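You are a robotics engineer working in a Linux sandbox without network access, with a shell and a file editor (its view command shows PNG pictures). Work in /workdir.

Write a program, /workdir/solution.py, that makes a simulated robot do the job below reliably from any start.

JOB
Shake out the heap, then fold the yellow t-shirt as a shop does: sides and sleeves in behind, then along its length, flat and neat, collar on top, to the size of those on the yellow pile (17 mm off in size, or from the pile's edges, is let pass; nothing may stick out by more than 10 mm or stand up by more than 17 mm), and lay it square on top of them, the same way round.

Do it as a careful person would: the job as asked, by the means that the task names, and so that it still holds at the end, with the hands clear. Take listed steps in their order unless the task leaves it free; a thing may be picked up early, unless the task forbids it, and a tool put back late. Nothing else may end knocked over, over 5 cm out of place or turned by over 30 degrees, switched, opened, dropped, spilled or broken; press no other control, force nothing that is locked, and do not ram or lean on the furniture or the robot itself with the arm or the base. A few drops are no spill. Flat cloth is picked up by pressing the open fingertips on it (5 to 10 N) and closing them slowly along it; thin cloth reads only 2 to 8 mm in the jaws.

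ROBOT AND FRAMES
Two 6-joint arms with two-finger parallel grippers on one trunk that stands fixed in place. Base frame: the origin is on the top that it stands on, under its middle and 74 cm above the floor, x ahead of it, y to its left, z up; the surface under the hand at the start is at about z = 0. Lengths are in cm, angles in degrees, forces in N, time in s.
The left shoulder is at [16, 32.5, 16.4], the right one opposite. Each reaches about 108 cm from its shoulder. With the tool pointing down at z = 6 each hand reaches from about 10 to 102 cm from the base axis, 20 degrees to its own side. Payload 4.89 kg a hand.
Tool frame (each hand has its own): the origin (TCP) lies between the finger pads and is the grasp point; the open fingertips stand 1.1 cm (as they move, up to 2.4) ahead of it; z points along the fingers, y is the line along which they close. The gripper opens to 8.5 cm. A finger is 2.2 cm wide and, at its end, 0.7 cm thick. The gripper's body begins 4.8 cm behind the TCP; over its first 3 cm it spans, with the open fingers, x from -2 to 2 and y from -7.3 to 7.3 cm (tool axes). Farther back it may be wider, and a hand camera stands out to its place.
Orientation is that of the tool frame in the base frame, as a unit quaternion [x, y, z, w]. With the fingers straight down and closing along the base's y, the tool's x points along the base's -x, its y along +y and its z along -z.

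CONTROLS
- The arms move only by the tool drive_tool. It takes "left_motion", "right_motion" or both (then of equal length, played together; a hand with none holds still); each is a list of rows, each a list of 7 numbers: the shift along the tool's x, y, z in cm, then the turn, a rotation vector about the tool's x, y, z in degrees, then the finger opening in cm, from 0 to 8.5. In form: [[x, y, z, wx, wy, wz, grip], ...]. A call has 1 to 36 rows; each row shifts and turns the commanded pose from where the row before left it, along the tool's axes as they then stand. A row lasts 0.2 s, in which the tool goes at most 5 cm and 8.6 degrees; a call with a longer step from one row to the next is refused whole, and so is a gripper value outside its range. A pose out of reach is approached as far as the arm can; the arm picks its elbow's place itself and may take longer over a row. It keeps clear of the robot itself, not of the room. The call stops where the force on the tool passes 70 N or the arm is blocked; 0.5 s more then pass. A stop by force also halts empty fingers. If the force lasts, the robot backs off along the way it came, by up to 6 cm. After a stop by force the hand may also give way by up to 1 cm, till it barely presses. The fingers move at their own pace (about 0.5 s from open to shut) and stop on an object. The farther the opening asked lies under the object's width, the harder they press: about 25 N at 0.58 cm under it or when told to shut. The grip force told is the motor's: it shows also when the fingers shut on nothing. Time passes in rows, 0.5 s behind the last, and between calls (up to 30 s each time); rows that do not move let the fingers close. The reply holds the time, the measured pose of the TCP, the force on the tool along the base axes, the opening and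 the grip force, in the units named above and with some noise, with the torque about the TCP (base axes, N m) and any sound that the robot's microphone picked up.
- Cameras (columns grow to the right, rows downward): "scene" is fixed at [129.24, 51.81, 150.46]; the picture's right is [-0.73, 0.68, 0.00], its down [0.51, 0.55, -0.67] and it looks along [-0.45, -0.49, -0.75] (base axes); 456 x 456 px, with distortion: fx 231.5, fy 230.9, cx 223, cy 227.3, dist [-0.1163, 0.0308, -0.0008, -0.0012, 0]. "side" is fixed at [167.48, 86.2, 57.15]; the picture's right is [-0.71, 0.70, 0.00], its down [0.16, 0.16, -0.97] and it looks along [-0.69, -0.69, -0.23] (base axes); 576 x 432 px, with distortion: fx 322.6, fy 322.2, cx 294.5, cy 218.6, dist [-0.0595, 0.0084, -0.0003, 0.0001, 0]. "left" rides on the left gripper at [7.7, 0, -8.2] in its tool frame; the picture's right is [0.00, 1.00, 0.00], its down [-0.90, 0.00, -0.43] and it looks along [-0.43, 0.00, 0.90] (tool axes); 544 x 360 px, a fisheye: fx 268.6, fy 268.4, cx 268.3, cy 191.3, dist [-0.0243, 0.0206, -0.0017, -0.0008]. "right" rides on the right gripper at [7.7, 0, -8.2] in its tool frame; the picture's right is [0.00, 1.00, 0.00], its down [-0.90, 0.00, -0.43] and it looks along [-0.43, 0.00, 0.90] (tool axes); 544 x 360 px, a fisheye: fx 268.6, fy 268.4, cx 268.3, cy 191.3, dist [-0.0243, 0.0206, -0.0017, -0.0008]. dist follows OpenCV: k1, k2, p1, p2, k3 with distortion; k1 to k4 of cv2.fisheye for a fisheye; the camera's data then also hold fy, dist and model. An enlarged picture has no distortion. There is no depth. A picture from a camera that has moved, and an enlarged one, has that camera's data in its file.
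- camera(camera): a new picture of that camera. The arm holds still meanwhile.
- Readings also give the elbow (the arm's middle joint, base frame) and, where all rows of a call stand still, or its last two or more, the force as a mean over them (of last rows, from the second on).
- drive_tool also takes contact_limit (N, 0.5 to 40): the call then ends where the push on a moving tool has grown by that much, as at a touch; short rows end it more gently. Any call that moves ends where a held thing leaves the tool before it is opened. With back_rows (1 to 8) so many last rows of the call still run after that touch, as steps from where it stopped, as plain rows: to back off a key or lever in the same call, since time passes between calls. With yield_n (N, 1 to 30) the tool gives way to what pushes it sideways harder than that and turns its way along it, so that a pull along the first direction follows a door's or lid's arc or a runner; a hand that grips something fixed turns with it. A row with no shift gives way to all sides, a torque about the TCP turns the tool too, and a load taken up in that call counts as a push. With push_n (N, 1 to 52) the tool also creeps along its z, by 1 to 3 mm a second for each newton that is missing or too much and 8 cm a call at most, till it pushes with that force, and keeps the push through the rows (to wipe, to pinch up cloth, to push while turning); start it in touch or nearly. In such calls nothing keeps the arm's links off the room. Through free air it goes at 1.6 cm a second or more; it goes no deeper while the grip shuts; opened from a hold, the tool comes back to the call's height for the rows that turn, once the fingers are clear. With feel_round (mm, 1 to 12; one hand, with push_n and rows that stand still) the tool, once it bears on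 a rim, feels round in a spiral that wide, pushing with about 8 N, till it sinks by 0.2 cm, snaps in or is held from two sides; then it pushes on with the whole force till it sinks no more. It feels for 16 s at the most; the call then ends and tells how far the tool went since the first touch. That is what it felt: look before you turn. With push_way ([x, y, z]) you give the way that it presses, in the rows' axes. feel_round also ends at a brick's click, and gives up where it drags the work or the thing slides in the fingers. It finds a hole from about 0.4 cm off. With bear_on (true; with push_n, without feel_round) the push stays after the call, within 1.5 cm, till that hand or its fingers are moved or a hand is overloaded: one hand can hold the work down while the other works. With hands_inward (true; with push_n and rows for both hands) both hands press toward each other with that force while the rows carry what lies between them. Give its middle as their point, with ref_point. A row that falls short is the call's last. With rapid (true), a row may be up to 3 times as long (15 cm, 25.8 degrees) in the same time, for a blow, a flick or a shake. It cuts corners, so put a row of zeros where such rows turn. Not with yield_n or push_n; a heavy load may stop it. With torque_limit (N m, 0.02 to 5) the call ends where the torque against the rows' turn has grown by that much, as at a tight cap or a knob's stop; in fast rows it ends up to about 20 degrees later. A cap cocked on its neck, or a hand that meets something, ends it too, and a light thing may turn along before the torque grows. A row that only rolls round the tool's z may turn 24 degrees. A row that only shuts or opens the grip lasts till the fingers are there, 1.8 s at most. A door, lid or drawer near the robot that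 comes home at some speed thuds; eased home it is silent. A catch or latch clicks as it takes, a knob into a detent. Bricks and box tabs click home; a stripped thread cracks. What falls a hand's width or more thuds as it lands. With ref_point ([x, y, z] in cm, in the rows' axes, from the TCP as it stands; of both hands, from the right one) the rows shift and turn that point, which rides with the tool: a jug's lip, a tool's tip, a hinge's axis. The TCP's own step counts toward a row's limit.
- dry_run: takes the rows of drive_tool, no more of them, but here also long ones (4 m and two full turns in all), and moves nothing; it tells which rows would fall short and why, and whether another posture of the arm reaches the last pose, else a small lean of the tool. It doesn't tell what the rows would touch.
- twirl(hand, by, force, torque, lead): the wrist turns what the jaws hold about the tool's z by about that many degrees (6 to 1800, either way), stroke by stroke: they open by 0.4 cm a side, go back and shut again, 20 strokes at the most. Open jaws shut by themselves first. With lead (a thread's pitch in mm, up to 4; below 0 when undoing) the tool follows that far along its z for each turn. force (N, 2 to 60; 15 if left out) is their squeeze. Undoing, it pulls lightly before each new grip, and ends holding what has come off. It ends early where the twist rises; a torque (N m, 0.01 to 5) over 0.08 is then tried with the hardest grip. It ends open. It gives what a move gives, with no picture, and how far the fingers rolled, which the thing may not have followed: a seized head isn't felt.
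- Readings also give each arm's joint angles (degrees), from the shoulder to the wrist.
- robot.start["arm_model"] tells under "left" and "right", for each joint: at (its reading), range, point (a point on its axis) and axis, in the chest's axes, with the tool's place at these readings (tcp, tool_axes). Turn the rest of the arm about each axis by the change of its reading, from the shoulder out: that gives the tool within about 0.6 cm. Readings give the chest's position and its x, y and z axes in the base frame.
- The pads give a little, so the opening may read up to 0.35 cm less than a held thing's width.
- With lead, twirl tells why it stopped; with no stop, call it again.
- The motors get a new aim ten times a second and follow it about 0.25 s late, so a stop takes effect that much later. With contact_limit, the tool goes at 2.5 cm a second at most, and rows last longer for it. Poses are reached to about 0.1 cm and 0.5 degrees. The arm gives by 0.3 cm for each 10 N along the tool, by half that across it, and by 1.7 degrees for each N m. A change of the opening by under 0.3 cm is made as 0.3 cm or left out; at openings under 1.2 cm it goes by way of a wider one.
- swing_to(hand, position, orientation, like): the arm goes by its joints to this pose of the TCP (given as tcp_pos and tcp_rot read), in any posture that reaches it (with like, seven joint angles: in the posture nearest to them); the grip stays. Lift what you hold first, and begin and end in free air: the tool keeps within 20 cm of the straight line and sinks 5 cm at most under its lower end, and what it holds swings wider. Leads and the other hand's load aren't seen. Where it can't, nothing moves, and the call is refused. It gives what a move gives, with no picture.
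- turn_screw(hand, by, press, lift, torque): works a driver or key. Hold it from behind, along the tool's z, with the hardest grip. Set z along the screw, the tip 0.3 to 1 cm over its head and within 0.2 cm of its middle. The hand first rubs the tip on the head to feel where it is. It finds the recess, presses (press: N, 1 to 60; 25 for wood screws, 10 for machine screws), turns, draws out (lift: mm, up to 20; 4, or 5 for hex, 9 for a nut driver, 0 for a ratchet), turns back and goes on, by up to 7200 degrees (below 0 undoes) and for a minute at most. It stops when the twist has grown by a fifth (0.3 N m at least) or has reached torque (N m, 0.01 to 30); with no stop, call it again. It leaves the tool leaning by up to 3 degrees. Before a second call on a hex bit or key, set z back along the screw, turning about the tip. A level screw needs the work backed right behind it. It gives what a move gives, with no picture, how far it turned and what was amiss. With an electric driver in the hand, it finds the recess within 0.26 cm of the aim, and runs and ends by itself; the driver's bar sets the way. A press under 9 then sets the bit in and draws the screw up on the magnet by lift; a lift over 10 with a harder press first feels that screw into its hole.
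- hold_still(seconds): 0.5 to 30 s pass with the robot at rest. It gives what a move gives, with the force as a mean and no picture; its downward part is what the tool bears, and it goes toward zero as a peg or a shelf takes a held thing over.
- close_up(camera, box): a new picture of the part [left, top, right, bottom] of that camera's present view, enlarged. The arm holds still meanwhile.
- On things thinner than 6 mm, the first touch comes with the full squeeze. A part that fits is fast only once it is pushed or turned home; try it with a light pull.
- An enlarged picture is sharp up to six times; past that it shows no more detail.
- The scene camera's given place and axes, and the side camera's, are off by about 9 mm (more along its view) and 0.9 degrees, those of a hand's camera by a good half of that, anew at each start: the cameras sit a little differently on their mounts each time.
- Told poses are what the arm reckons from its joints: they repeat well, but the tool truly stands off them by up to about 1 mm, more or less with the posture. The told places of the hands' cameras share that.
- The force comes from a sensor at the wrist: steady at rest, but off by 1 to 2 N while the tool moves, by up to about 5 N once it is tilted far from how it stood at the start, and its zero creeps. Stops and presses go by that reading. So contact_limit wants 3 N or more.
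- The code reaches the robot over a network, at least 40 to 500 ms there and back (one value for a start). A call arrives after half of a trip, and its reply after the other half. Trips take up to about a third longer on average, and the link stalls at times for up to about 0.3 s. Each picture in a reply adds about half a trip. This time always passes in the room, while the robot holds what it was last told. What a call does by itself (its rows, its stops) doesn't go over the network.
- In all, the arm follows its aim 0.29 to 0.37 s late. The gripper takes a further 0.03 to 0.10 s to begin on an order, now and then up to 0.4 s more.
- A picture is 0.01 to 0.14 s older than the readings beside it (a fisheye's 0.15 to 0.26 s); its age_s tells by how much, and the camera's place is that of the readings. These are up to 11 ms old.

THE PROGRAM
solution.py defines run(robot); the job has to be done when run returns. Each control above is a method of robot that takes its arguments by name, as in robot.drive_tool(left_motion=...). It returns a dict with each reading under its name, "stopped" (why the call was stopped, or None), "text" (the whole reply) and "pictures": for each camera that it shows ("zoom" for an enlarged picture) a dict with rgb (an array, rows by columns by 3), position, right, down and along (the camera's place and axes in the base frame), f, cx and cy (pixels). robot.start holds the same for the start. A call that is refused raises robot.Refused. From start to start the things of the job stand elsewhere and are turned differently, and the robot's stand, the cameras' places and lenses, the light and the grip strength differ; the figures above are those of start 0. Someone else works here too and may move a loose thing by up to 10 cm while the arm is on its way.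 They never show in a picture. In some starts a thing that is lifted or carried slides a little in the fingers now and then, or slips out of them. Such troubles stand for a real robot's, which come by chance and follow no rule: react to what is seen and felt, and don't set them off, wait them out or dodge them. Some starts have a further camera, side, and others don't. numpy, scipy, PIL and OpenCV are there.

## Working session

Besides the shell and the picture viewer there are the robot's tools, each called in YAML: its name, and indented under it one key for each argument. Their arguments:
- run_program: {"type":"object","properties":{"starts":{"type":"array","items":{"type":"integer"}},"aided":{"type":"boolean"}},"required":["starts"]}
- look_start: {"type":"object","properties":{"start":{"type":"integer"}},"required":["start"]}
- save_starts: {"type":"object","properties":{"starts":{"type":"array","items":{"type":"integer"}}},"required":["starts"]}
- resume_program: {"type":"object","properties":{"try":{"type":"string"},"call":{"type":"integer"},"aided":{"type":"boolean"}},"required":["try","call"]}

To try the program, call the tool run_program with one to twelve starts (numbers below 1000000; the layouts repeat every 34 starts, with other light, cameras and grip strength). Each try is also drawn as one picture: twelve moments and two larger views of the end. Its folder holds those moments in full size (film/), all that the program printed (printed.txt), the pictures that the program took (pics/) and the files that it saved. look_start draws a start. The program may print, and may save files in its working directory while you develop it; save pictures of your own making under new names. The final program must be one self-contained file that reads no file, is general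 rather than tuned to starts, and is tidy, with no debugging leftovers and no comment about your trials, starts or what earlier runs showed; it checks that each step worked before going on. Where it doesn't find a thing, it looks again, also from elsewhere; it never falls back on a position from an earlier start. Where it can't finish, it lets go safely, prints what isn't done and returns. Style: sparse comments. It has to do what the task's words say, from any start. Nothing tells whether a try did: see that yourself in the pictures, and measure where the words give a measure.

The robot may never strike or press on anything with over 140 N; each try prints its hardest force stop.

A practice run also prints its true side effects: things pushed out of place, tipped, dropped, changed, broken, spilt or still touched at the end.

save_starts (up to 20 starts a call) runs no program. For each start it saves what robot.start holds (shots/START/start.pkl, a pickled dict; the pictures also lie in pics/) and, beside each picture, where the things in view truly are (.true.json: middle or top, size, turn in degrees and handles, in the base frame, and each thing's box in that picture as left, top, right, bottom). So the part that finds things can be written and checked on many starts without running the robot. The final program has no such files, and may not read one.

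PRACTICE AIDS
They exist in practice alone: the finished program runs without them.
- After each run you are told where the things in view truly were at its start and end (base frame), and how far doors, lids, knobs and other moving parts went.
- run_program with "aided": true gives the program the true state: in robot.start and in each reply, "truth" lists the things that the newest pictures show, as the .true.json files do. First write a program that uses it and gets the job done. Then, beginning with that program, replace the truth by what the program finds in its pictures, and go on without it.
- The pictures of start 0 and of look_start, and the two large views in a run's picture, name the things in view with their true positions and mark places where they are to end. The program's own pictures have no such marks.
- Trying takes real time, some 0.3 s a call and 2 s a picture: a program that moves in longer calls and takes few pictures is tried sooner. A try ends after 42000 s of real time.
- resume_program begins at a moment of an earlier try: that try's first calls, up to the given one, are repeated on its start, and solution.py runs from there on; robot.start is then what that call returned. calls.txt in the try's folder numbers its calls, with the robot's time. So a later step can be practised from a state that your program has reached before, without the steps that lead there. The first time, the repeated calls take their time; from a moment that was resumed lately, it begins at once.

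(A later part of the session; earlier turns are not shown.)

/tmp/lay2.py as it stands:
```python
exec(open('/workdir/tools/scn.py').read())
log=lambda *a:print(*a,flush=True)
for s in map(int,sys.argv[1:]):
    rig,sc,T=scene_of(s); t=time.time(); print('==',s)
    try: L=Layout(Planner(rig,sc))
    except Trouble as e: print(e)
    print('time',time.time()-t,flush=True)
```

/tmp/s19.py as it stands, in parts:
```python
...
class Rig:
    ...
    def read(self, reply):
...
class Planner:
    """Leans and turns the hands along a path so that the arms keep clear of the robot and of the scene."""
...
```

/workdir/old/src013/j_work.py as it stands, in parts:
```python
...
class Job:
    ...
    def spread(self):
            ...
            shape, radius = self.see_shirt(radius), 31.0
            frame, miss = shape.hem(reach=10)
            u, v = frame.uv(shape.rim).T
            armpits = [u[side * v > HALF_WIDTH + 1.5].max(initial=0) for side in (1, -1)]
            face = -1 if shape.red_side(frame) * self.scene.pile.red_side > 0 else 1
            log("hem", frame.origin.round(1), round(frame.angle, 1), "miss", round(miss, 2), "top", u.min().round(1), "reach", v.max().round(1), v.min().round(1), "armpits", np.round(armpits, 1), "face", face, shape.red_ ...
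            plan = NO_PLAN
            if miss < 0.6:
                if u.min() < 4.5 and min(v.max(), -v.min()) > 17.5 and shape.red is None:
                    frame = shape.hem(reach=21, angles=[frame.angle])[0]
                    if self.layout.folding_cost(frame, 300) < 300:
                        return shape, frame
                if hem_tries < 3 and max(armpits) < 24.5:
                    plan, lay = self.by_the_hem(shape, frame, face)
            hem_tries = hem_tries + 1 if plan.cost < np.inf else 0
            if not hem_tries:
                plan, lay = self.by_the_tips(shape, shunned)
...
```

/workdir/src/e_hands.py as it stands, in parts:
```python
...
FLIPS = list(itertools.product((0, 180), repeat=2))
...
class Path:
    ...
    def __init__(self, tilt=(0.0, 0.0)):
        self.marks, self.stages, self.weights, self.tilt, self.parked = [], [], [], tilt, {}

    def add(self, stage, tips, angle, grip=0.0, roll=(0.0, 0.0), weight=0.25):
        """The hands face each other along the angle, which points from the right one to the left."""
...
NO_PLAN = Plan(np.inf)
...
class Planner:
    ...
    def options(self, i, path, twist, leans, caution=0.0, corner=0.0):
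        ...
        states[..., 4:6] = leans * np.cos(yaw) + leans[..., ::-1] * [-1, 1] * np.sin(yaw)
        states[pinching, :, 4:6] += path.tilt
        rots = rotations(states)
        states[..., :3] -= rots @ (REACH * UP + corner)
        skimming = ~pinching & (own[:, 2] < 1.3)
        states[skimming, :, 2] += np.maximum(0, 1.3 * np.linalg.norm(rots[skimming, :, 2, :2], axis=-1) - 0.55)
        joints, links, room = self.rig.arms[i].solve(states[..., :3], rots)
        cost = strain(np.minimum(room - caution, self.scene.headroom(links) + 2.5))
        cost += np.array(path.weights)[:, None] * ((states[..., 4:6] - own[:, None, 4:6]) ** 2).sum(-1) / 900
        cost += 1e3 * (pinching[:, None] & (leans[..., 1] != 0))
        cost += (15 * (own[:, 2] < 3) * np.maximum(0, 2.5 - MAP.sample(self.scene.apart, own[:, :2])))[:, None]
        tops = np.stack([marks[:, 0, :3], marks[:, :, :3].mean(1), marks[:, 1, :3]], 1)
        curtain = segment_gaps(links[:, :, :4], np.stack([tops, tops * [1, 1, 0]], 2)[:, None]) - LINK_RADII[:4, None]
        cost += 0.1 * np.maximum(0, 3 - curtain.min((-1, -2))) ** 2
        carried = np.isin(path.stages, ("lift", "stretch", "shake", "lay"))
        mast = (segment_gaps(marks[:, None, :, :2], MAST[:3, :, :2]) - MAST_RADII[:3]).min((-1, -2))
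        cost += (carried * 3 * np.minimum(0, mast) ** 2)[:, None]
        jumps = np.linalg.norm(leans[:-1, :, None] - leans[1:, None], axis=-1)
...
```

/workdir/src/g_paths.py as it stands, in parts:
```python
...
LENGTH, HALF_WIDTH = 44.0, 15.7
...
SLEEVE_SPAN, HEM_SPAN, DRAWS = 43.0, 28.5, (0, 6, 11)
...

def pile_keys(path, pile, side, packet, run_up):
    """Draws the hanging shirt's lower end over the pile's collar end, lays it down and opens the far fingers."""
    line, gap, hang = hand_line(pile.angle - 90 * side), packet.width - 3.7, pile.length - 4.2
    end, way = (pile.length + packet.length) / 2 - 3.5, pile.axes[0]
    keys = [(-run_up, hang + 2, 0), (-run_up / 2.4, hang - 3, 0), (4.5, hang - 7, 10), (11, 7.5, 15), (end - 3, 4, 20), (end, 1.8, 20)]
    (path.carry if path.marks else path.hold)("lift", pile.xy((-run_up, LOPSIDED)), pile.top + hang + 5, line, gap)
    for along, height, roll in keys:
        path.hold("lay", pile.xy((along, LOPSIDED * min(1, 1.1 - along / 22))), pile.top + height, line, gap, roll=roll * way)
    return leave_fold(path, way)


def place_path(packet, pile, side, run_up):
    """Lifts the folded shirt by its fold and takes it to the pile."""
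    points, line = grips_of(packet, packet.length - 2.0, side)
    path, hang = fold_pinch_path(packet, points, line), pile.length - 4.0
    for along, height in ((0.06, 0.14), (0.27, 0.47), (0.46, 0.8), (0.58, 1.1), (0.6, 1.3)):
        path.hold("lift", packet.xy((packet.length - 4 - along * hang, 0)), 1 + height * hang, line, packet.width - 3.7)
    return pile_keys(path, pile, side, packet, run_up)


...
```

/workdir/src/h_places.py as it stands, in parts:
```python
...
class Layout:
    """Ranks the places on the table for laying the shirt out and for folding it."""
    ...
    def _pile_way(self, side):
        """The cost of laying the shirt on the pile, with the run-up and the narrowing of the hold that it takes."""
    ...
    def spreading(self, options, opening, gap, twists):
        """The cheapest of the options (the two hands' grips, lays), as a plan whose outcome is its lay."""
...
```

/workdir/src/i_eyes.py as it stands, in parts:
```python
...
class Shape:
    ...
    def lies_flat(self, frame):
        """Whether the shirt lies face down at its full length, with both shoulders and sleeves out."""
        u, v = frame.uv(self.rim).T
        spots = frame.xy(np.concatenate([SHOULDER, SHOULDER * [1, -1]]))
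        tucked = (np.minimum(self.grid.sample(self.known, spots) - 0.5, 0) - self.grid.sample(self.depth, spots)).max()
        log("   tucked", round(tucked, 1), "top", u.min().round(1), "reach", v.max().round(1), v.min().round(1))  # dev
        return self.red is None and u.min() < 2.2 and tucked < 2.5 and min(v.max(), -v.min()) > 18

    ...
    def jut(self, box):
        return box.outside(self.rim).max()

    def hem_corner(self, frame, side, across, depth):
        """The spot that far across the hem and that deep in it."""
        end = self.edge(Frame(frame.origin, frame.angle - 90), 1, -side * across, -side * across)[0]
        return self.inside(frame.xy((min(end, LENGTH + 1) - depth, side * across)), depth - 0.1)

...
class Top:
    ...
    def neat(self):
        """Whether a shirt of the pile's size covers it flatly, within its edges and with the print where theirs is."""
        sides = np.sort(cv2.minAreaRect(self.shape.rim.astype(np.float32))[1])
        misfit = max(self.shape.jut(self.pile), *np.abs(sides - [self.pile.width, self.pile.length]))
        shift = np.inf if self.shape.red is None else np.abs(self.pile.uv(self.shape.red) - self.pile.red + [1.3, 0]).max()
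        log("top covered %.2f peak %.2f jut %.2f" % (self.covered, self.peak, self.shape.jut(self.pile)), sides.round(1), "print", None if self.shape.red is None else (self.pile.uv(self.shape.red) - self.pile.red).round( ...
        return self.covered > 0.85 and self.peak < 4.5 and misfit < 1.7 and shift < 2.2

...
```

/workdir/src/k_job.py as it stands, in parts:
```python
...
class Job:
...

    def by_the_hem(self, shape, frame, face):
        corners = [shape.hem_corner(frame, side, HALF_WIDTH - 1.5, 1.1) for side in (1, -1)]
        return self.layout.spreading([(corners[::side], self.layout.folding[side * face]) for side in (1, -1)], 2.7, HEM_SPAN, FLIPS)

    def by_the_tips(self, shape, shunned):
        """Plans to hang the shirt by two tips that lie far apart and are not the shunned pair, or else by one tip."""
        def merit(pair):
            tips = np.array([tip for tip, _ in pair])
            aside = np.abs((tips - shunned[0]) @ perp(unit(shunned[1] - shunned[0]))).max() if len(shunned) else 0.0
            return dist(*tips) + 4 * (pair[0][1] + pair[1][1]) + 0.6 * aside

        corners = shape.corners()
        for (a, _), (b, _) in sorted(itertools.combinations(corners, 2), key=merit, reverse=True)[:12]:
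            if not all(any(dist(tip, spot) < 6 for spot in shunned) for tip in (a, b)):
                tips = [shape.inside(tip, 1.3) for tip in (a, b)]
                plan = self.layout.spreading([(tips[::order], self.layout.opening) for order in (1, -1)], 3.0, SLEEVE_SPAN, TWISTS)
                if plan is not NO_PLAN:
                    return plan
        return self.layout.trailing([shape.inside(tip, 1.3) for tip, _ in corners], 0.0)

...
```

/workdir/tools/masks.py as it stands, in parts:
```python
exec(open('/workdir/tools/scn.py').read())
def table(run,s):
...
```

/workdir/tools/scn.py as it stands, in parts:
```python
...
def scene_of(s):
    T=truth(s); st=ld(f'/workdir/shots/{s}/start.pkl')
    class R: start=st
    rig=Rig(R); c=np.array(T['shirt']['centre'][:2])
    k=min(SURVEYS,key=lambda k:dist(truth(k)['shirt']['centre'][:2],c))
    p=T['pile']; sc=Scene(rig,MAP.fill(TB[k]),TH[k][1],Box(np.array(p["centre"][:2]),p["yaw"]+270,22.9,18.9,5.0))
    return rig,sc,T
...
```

```bash
cd /workdir; export OMP_NUM_THREADS=1; python - <<'E'
p='src/e_hands.py'; s=open(p).read()
s=s.replace("""        self.marks, self.stages, self.weights, self.tilt, self.parked = [], [], [], tilt, {}
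""","""        self.marks, self.stages, self.weights, self.tilt, self.parked = [], [], [], tilt, {}
        self.flaring = 0.0  # the cost of tipping a wrist toward the other one, which swings held cloth outward
""")
s=s.replace("""        cost += np.array(path.weights)[:, None] * ((states[..., 4:6] - own[:, None, 4:6]) ** 2).sum(-1) / 900
""","""        unwished, facing = states[..., 4:6] - own[:, None, 4:6], np.radians(own[:, 3:4])
        inward = (unwished[..., 0] * np.cos(facing) + unwished[..., 1] * np.sin(facing)) * (1 - 2 * pinching[:, None])
        cost += np.array(path.weights)[:, None] * (unwished ** 2).sum(-1) / 900 + path.flaring * np.clip(inward / 16 - 0.4, 0, 1) ** 2
""")
open(p,'w').write(s)
p='src/g_paths.py'; s=open(p).read()
s=s.replace("""    (path.carry if path.marks else path.hold)("lift",""","""    path.flaring = 3.0
    (path.carry if path.marks else path.hold)("lift",""")
open(p,'w').write(s)
p='src/i_eyes.py'; s=open(p).read()
s=s.replace("min(v.max(), -v.min()) > 18","min(v.max(), -v.min()) > 17")
s=s.replace("""        misfit = max(self.shape.jut(self.pile), *np.abs(sides - [self.pile.width, self.pile.length]))
""","""        fits = self.shape.jut(self.pile) < 1.8 and (np.abs(sides - [self.pile.width, self.pile.length]) < [1.6, 1.9]).all()
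""")
s=s.replace("self.peak < 4.5 and misfit < 1.7 and shift < 2.2","self.peak < 4.0 and fits and shift < 2.2")
open(p,'w').write(s)
p='src/k_job.py'; s=open(p).read()
old=s[s.index("    def by_the_hem("):s.index("    def by_the_tips(")]
new='''    def by_the_hem(self, shape, frame, face):
        """Plans to hang the shirt by the corners of its hem, with one hand farther in if need be."""
        for insets in ((0, 0), (3, 0), (0, 3)):
            corners = [shape.hem_corner(frame, side, HALF_WIDTH - 1.5 - inset, 1.1) for side, inset in zip((1, -1), insets)]
            options = [(corners[::side], self.layout.folding[side * face]) for side in (1, -1)]
            plan = self.layout.spreading(options, 2.7, HEM_SPAN - sum(insets), FLIPS)
            if plan is not NO_PLAN:
                break
        return plan

'''
s=s.replace(old,new); open(p,'w').write(s)
E
grep -h "^top covered" runs/018*/log.txt runs/019*/log.txt | cut -c1-80; tools/build.sh; cat tools/lib.py | head -20; for s in 68 71 74 81; do grep -A1 "^layout" runs/019_start$s/log.txt | sed 's/np.float64//g' | cut -c1-600; done; (python /tmp/lay2.py 0 3 > /tmp/l1.txt 2>&1 & python /tmp/lay2.py 4 13 > /tmp/l2.txt 2>&1; wait); cat /tmp/l1.txt /tmp/l2.txt | grep -v -E "^  (opening|lines)" | sed 's/np.float64//g' | cut -c1-600
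```

```text
top covered 1.00 peak 3.76 jut 0.78 [19.3 22.6] print [-0.55 -0.63] [([37.1, 41.
top covered 1.00 peak 3.62 jut 1.44 [19.2 23.7] print [-2.26 -0.57] [([43.4, 35.
top covered 1.00 peak 3.09 jut 1.62 [21.3 23.7] print [-2.04 -1.25] [([35.7, 36.
top covered 1.00 peak 4.01 jut 0.96 [20.  23.2] print [-1.57 -0.97] [([34.3, -49
top covered 1.00 peak 3.35 jut 1.19 [19.2 23. ] print [-1.35  1.82] [([41.3, -50
top covered 1.00 peak 3.48 jut 1.06 [19.2 23.2] print [-0.31 -0.63] [([41.1, 37.
top covered 1.00 peak 3.79 jut 0.81 [20.2 21.7] print [-1.48 -0.75] [([8.1, -20.
top covered 1.00 peak 2.78 jut 1.46 [21.1 22.6] print [-1.56 -0.09] [([35.9, 37.
top covered 1.00 peak 2.54 jut 0.78 [19.3 23.9] print [-1.08 -0.21] [([44.7, 33.
top covered 0.97 peak 2.27 jut 0.83 [19.4 24. ] print [-1.08  0.35] [([44.8, 33.
top covered 1.00 peak 2.84 jut 0.60 [18.8 23.1] print [-1.39  0.78] [([30.7, -49
top covered 1.00 peak 3.12 jut 0.60 [19.  23.3] print [-1.33  0.63] [([30.7, -49
top covered 1.00 peak 3.31 jut 1.66 [19.2 24.7] print [-2.43  1.02] [([37.4, 43.
top covered 1.00 peak 3.05 jut 0.58 [19.7 23.2] print [-0.94 -0.77] [([44.8, 30.
top covered 1.00 peak 3.02 jut 0.45 [19.5 23.3] print [-0.68  0.05] [([45.5, 30.
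top covered 1.00 peak 2.94 jut 1.64 [20.6 23.8] print [-0.6  -1.04] [([36.6, 35.
top covered 1.00 peak 2.74 jut 1.79 [20.7 24.1] print [-0.36 -0.99] [([36.8, 35.
top covered 1.00 peak 3.26 jut 1.23 [18.6 23.6] print [-2.25 -0.22] [([35.0, -50
top covered 1.00 peak 3.12 jut 1.30 [18.6 24.1] print [-1.69 -0.54] [([34.5, -49
top covered 1.00 peak 2.62 jut 0.50 [19.1 23. ] print [-2.64 -0.88] [([42.8, 35.
top covered 1.00 peak 2.57 jut 0.42 [19.2 23. ] print [-2.45 -0.82] [([43.0, 35.
top covered 1.00 peak 2.96 jut 0.51 [19.1 23. ] print [-0.36 -0.26] [([39.7, -48
top covered 1.00 peak 2.97 jut 0.76 [19.  23.9] print [-0.37 -0.41] [([39.6, -48
import glob,pickle,re,sys,os,json,time
for _f in sorted(glob.glob('/workdir/src/[a-y]_*.py')): exec(compile(open(_f).read(),_f,'exec'))
def ld(f): return pickle.load(open(f,'rb'))
def log(*a): print(*a)
def keep(*a): pass
np.set_printoptions(linewidth=200,suppress=True,precision=2)
def grid(tiles,cols,path='/workdir/view/g.png'):
    h=max(t.shape[0] for t in tiles);w=max(t.shape[1] for t in tiles);out=[]
    for t in tiles:
        if t.ndim==2: t=np.dstack([t]*3)
        o=np.zeros((h,w,3),'u1');o[:t.shape[0],:t.shape[1]]=t;out.append(o)
    while len(out)%cols: out.append(np.zeros((h,w,3),'u1'))
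    cv2.imwrite(path,np.vstack([np.hstack(out[i:i+cols]) for i in range(0,len(out),cols)])[...,::-1])
def label(t,s,y=14,c=(255,0,0)):
    t=np.ascontiguousarray(t); cv2.putText(t,str(s),(3,y),0,0.5,c,1,cv2.LINE_AA); return t
class Stub:
    def __init__(s,state): s.state=state; s.arms=ARMS
ARMS=[Arm(ld('/workdir/shots/2/start.pkl'),h) for h in HANDS]
def mkview(d,errors=None):
    i=HANDS.index(d['cam']); v=View(d['pic'],i); v.hide(*blockers(ARMS,d['state'],i))
layout False 120.0 {1: ((12.158303431384548), 6.0, 0.0), -1: ((4.6127292020682615), 6.0, 0.0)} 
  folding {1: [([23.0, -19.0], -120, 1, 24.5), ([59.0, 17.0], 30, 1, 28.8), ([25.0, 17.0], 90, 1, 33.7), ([49.0, -14.0], -45, 1, 44.7), ([54.0, 12.0], 30, 1, 99.2)], -1: [([25.0, 17.0], 90, -1, 35.3), ([11.0, 0.0], 180, -1, 41.1), ([21.0, 10.0], 180, -1, 45.3), ([23.0, -19.0], -120, -1, 52.4), ([15.0, -24.0], -120, -1, 58.3)]} 
layout False 120.0 {1: ((23.967057534375748), 3.0, 0.0), -1: ((5.9397129165174904), 6.0, 0.0)} 
  folding {1: [([23.0, -17.0], -120, 1, 15.5), ([30.0, 22.0], 90, 1, 27.2), ([57.0, 17.0], 30, 1, 27.9), ([25.0, 17.0], 90, 1, 32.1)], -1: [([16.0, 5.0], 180, -1, 19.4), ([23.0, -17.0], -120, -1, 20.1), ([21.0, 10.0], 180, -1, 26.2), ([28.0, -12.0], -120, -1, 29.4), ([30.0, 21.0], 105, -1, 33.4), ([11.0, 0.0], 180, -1, 38.4)]} 
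layout False 120.0 {1: ((26.033240531675737), 3.0, 2.0), -1: ((5.697103448674684), 6.0, 0.0)} 
  folding {1: [([23.0, -17.0], -120, 1, 15.9), ([30.0, 22.0], 90, 1, 28.5), ([59.0, 20.0], 30, 1, 30.5), ([25.0, 17.0], 90, 1, 32.5), ([46.0, -14.0], -45, 1, 37.5), ([54.0, 15.0], 30, 1, 38.3)], -1: [([16.0, 5.0], 180, -1, 19.7), ([23.0, -17.0], -120, -1, 20.5), ([21.0, 10.0], 180, -1, 27.1), ([28.0, -12.0], -120, -1, 31.5), ([23.0, 16.0], 105, -1, 34.8), ([30.0, 21.0], 105, -1, 35.2), ([11.0, 0.0], 180, -1, 38.3)]} 
layout False 120.0 {1: ((7.951890609056546), 6.0, 0.0), -1: ((4.3549712327991115), 6.0, 0.0)} 
  folding {1: [([23.0, -19.0], -120, 1, 24.9), ([59.0, 17.0], 30, 1, 25.9), ([25.0, 14.0], 90, 1, 35.9), ([49.0, -14.0], -45, 1, 44.3), ([49.0, 7.0], 30, 1, 76.8), ([54.0, 12.0], 30, 1, 95.1)], -1: [([25.0, 14.0], 90, -1, 33.0), ([13.0, 3.0], 180, -1, 33.1), ([23.0, -19.0], -120, -1, 52.4), ([15.0, -24.0], -120, -1, 58.0)]} 
== 0
layout False 120.0 {1: ((23.78517108615444), 3.0, 0.0), -1: ((4.538939579787023), 6.0, 0.0)} 
  folding {1: [([23.0, -19.0], -120, 1, 26.4), ([25.0, 17.0], 90, 1, 33.3), ([59.0, 17.0], 30, 1, 35.0), ([15.0, -27.0], -120, 1, 47.6)], -1: [([16.0, 5.0], 180, -1, 31.8), ([25.0, -17.0], -120, -1, 32.3), ([11.0, 0.0], 180, -1, 44.2), ([21.0, 10.0], 180, -1, 49.1), ([18.0, -22.0], -120, -1, 58.2)]} 
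time 94.96002125740051
== 3
layout False 120.0 {1: ((41.26844692017145), 3.0, 0.0), -1: ((6.846648437224627), 6.0, 0.0)} 
  folding {1: [([23.0, -17.0], -120, 1, 15.3), ([30.0, 22.0], 90, 1, 26.2), ([30.0, -17.0], -90, 1, 30.6), ([25.0, 17.0], 90, 1, 32.1), ([57.0, 20.0], 30, 1, 44.2)], -1: [([23.0, -17.0], -120, -1, 19.9), ([18.0, 10.0], 180, -1, 23.1), ([30.0, -12.0], -120, -1, 23.4), ([30.0, 21.0], 105, -1, 32.1)]} 
time 90.32010793685913
== 4
layout False 120.0 {1: ((41.23912683222117), 6.0, 0.0), -1: ((9.48216407751399), 3.0, 0.0)} 
  folding {1: [([23.0, -19.0], -120, 1, 17.9), ([15.0, -27.0], -120, 1, 37.4), ([35.0, -16.0], -75, 1, 55.8), ([28.0, 19.0], 90, 1, 65.9), ([20.0, -21.0], -105, 1, 68.0)], -1: [([25.0, -19.0], -120, -1, 30.2), ([27.0, -19.0], -90, -1, 36.4), ([18.0, -19.0], -120, -1, 45.8)]} 
time 82.00397300720215
== 13
layout False 120.0 {1: ((16.249054705737144), 6.0, 0.0), -1: ((4.520546453497998), 6.0, 0.0)} 
  folding {1: [([23.0, -19.0], -120, 1, 24.1), ([25.0, 17.0], 90, 1, 33.8), ([59.0, 17.0], 30, 1, 33.9)], -1: [([25.0, -17.0], -120, -1, 31.2), ([13.0, 3.0], 180, -1, 31.9), ([23.0, 14.0], 105, -1, 37.7), ([18.0, -22.0], -120, -1, 55.5)]} 
time 79.10712885856628
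```

```bash
cd /workdir; export OMP_NUM_THREADS=1; cat > /tmp/pw.py <<'E'
exec(open('/workdir/tools/scn.py').read())
log=lambda *a:None
src=open('/workdir/src/g_paths.py').read(); src=src[src.index('def pile_keys'):src.index('def place_path')]
for s in map(int,sys.argv[1:]):
    rig,sc,T=scene_of(s)
    L=Layout.__new__(Layout); L.planner=Planner(rig,sc); L.scene=sc; out=[]
    for f in (0,3,6):
        exec(re.sub(r'flaring = [\d.]+','flaring = %s'%f,src))
        out.append([tuple(round(float(x)) for x in L._pile_way(side)) for side in (1,-1)])
    print(s,*out,flush=True)
E
python /tmp/pw.py $(seq 0 16) > /tmp/pa1.txt 2>&1 & python /tmp/pw.py $(seq 17 33) > /tmp/pa2.txt 2>&1; wait; cat /tmp/pa1.txt /tmp/pa2.txt
```

```text
0 [(12, 6, 0), (5, 6, 0)] [(24, 3, 0), (5, 6, 0)] [(29, 3, 0), (5, 6, 0)]
1 [(13, 6, 0), (1, 6, 0)] [(40, 6, 0), (1, 6, 0)] [(67, 6, 0), (1, 6, 0)]
Traceback (most recent call last):
  File "/tmp/pw.py", line 9, in <module>
    out.append([tuple(round(float(x)) for x in L._pile_way(side)) for side in (1,-1)])
                ~~~~~^^^^^^^^^^^^^^^^^^^^^^^^^^^^^^^^^^^^^^^^^^^^
  File "/tmp/pw.py", line 9, in <genexpr>
    out.append([tuple(round(float(x)) for x in L._pile_way(side)) for side in (1,-1)])
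                      ~~~~~^^^^^^^^^^
OverflowError: cannot convert float infinity to integer
17 [(3, 6, 0), (58, 6, 0)] [(3, 6, 0), (85, 6, 0)] [(4, 6, 0), (112, 6, 0)]
18 [(15, 6, 0), (1, 6, 0)] [(42, 6, 0), (1, 6, 0)] [(69, 6, 0), (1, 6, 0)]
Traceback (most recent call last):
  File "/tmp/pw.py", line 9, in <module>
    out.append([tuple(round(float(x)) for x in L._pile_way(side)) for side in (1,-1)])
                ~~~~~^^^^^^^^^^^^^^^^^^^^^^^^^^^^^^^^^^^^^^^^^^^^
  File "/tmp/pw.py", line 9, in <genexpr>
    out.append([tuple(round(float(x)) for x in L._pile_way(side)) for side in (1,-1)])
                      ~~~~~^^^^^^^^^^
OverflowError: cannot convert float infinity to integer
```

```bash
cd /workdir; export OMP_NUM_THREADS=1; sed -i 's/round(float(x))/round(min(999,float(x)))/' /tmp/pw.py; python /tmp/pw.py $(seq 0 16) > /tmp/pa1.txt 2>&1 & python /tmp/pw.py $(seq 17 33) > /tmp/pa2.txt 2>&1; wait; cat /tmp/pa1.txt /tmp/pa2.txt
```

```text
0 [(12, 6, 0), (5, 6, 0)] [(24, 3, 0), (5, 6, 0)] [(29, 3, 0), (5, 6, 0)]
1 [(13, 6, 0), (1, 6, 0)] [(40, 6, 0), (1, 6, 0)] [(67, 6, 0), (1, 6, 0)]
2 [(16, 6, 0), (999, 3, 0)] [(23, 6, 0), (999, 3, 0)] [(24, 6, 0), (999, 3, 0)]
3 [(30, 3, 2), (6, 6, 0)] [(41, 3, 0), (7, 6, 0)] [(52, 3, 0), (7, 6, 0)]
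4 [(14, 6, 0), (8, 6, 0)] [(41, 6, 0), (9, 3, 0)] [(68, 6, 0), (10, 3, 0)]
5 [(27, 3, 0), (13, 3, 0)] [(54, 3, 0), (17, 3, 0)] [(81, 3, 0), (19, 3, 0)]
6 [(17, 3, 0), (6, 6, 0)] [(31, 3, 0), (6, 6, 0)] [(42, 3, 0), (6, 6, 0)]
7 [(11, 6, 0), (2, 6, 0)] [(25, 3, 0), (2, 6, 0)] [(33, 3, 0), (2, 6, 0)]
8 [(10, 6, 0), (1, 6, 0)] [(37, 6, 0), (2, 6, 0)] [(58, 3, 2), (2, 6, 0)]
9 [(7, 6, 0), (43, 6, 0)] [(7, 6, 0), (70, 6, 0)] [(8, 6, 0), (97, 6, 0)]
10 [(8, 6, 0), (1, 6, 0)] [(22, 6, 0), (1, 6, 0)] [(31, 6, 0), (1, 6, 0)]
11 [(18, 6, 0), (999, 3, 0)] [(19, 6, 0), (999, 3, 0)] [(19, 6, 0), (999, 3, 0)]
12 [(2, 6, 0), (3, 6, 0)] [(4, 6, 0), (5, 6, 0)] [(5, 6, 0), (5, 6, 0)]
13 [(8, 6, 0), (5, 6, 0)] [(16, 6, 0), (5, 6, 0)] [(19, 3, 0), (5, 6, 0)]
14 [(19, 6, 0), (999, 3, 0)] [(20, 6, 0), (999, 3, 0)] [(21, 6, 0), (999, 3, 0)]
15 [(2, 6, 0), (2, 6, 0)] [(3, 6, 0), (2, 6, 0)] [(3, 6, 0), (2, 6, 0)]
16 [(9, 6, 0), (999, 3, 0)] [(13, 6, 0), (999, 3, 0)] [(13, 6, 0), (999, 3, 0)]
17 [(3, 6, 0), (58, 6, 0)] [(3, 6, 0), (85, 6, 0)] [(4, 6, 0), (112, 6, 0)]
18 [(15, 6, 0), (1, 6, 0)] [(42, 6, 0), (1, 6, 0)] [(69, 6, 0), (1, 6, 0)]
19 [(9, 3, 0), (999, 3, 0)] [(9, 3, 0), (999, 3, 0)] [(9, 3, 0), (999, 3, 0)]
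20 [(7, 6, 0), (6, 6, 0)] [(8, 6, 0), (6, 6, 0)] [(8, 6, 0), (6, 6, 0)]
21 [(6, 6, 0), (999, 3, 0)] [(6, 6, 0), (999, 3, 0)] [(6, 6, 0), (999, 3, 0)]
22 [(21, 6, 0), (5, 6, 0)] [(48, 6, 0), (6, 6, 0)] [(74, 3, 0), (7, 6, 0)]
23 [(9, 6, 0), (3, 6, 0)] [(20, 6, 0), (3, 6, 0)] [(29, 6, 0), (3, 6, 0)]
24 [(11, 3, 0), (3, 6, 0)] [(31, 3, 2), (3, 6, 0)] [(39, 3, 2), (3, 6, 0)]
25 [(27, 6, 0), (999, 3, 0)] [(28, 6, 0), (999, 3, 0)] [(29, 6, 0), (999, 3, 0)]
26 [(13, 6, 0), (1, 6, 0)] [(39, 6, 0), (1, 6, 0)] [(66, 6, 0), (1, 6, 0)]
27 [(4, 6, 0), (2, 6, 0)] [(7, 6, 0), (2, 6, 0)] [(8, 6, 0), (2, 6, 0)]
28 [(11, 6, 0), (15, 6, 0)] [(23, 6, 0), (22, 6, 0)] [(38, 6, 0), (26, 6, 0)]
29 [(6, 6, 0), (999, 3, 0)] [(6, 6, 0), (999, 3, 0)] [(6, 6, 0), (999, 3, 0)]
30 [(11, 6, 0), (1, 6, 0)] [(24, 6, 0), (1, 6, 0)] [(32, 6, 0), (1, 6, 0)]
31 [(22, 3, 0), (6, 6, 0)] [(48, 3, 0), (6, 6, 0)] [(74, 3, 0), (6, 6, 0)]
32 [(8, 6, 0), (28, 6, 0)] [(20, 6, 0), (59, 3, 2)] [(30, 6, 0), (71, 3, 2)]
33 [(9, 6, 0), (2, 6, 0)] [(36, 6, 0), (2, 6, 0)] [(63, 6, 0), (2, 6, 0)]
```

```bash
cd /workdir; ls src tools exp; wc -l src/*; cat tools/build.sh; cat /tmp/allfake.sh; grep -n "flaring" src/*.py
```

```text
exp:
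cam2.py
e1.py
e2.py
e3.py
e4.py
e5.py
f1.py
f2.py
f3.py
fl.py
v13.py
v14.py
v16.py
v17.py
v18.py
v19.py

src:
a_head.py
b_kin.py
c_rig.py
d_view.py
dev.py
e_hands.py
f_scene.py
g_paths.py
h_places.py
i_eyes.py
j_hands.py
k_job.py

tools:
build.sh
cam.py
camdata.py
fake.py
fin.py
grid.py
keys.py
lays.py
lib.py
masks.py
mast.py
montage0.py
montage1.py
relief.py
scn.py
seq.py
show.py
sim.py
strips.py
t1.py
tdry.py
tk.py
top.py
    48 src/a_head.py
    82 src/b_kin.py
   182 src/c_rig.py
   179 src/d_view.py
    45 src/dev.py
   195 src/e_hands.py
   141 src/f_scene.py
   162 src/g_paths.py
   293 src/h_places.py
   295 src/i_eyes.py
   172 src/j_hands.py
   356 src/k_job.py
  2150 total
#!/bin/bash
cd /workdir; cat $(ls src/[a-y]_*.py) src/dev.py "$@" > solution.py
#!/bin/bash
# usage: allfake.sh SOL starts...
export OMP_NUM_THREADS=1 SOL=$1; shift; cd /workdir; mkdir -p /tmp/fake
printf "%s\n" "$@" | xargs -P 2 -I{} sh -c 'timeout 2400 python tools/sim.py {} > /tmp/fake/{}.txt 2>&1'
src/e_hands.py:34:        self.flaring = 0.0  # the cost of tipping a wrist toward the other one, which swings held cloth outward
src/e_hands.py:127:        cost += np.array(path.weights)[:, None] * (unwished ** 2).sum(-1) / 900 + path.flaring * np.clip(inward / 16 - 0.4, 0, 1) ** 2
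src/g_paths.py:129:    path.flaring = 3.0
```

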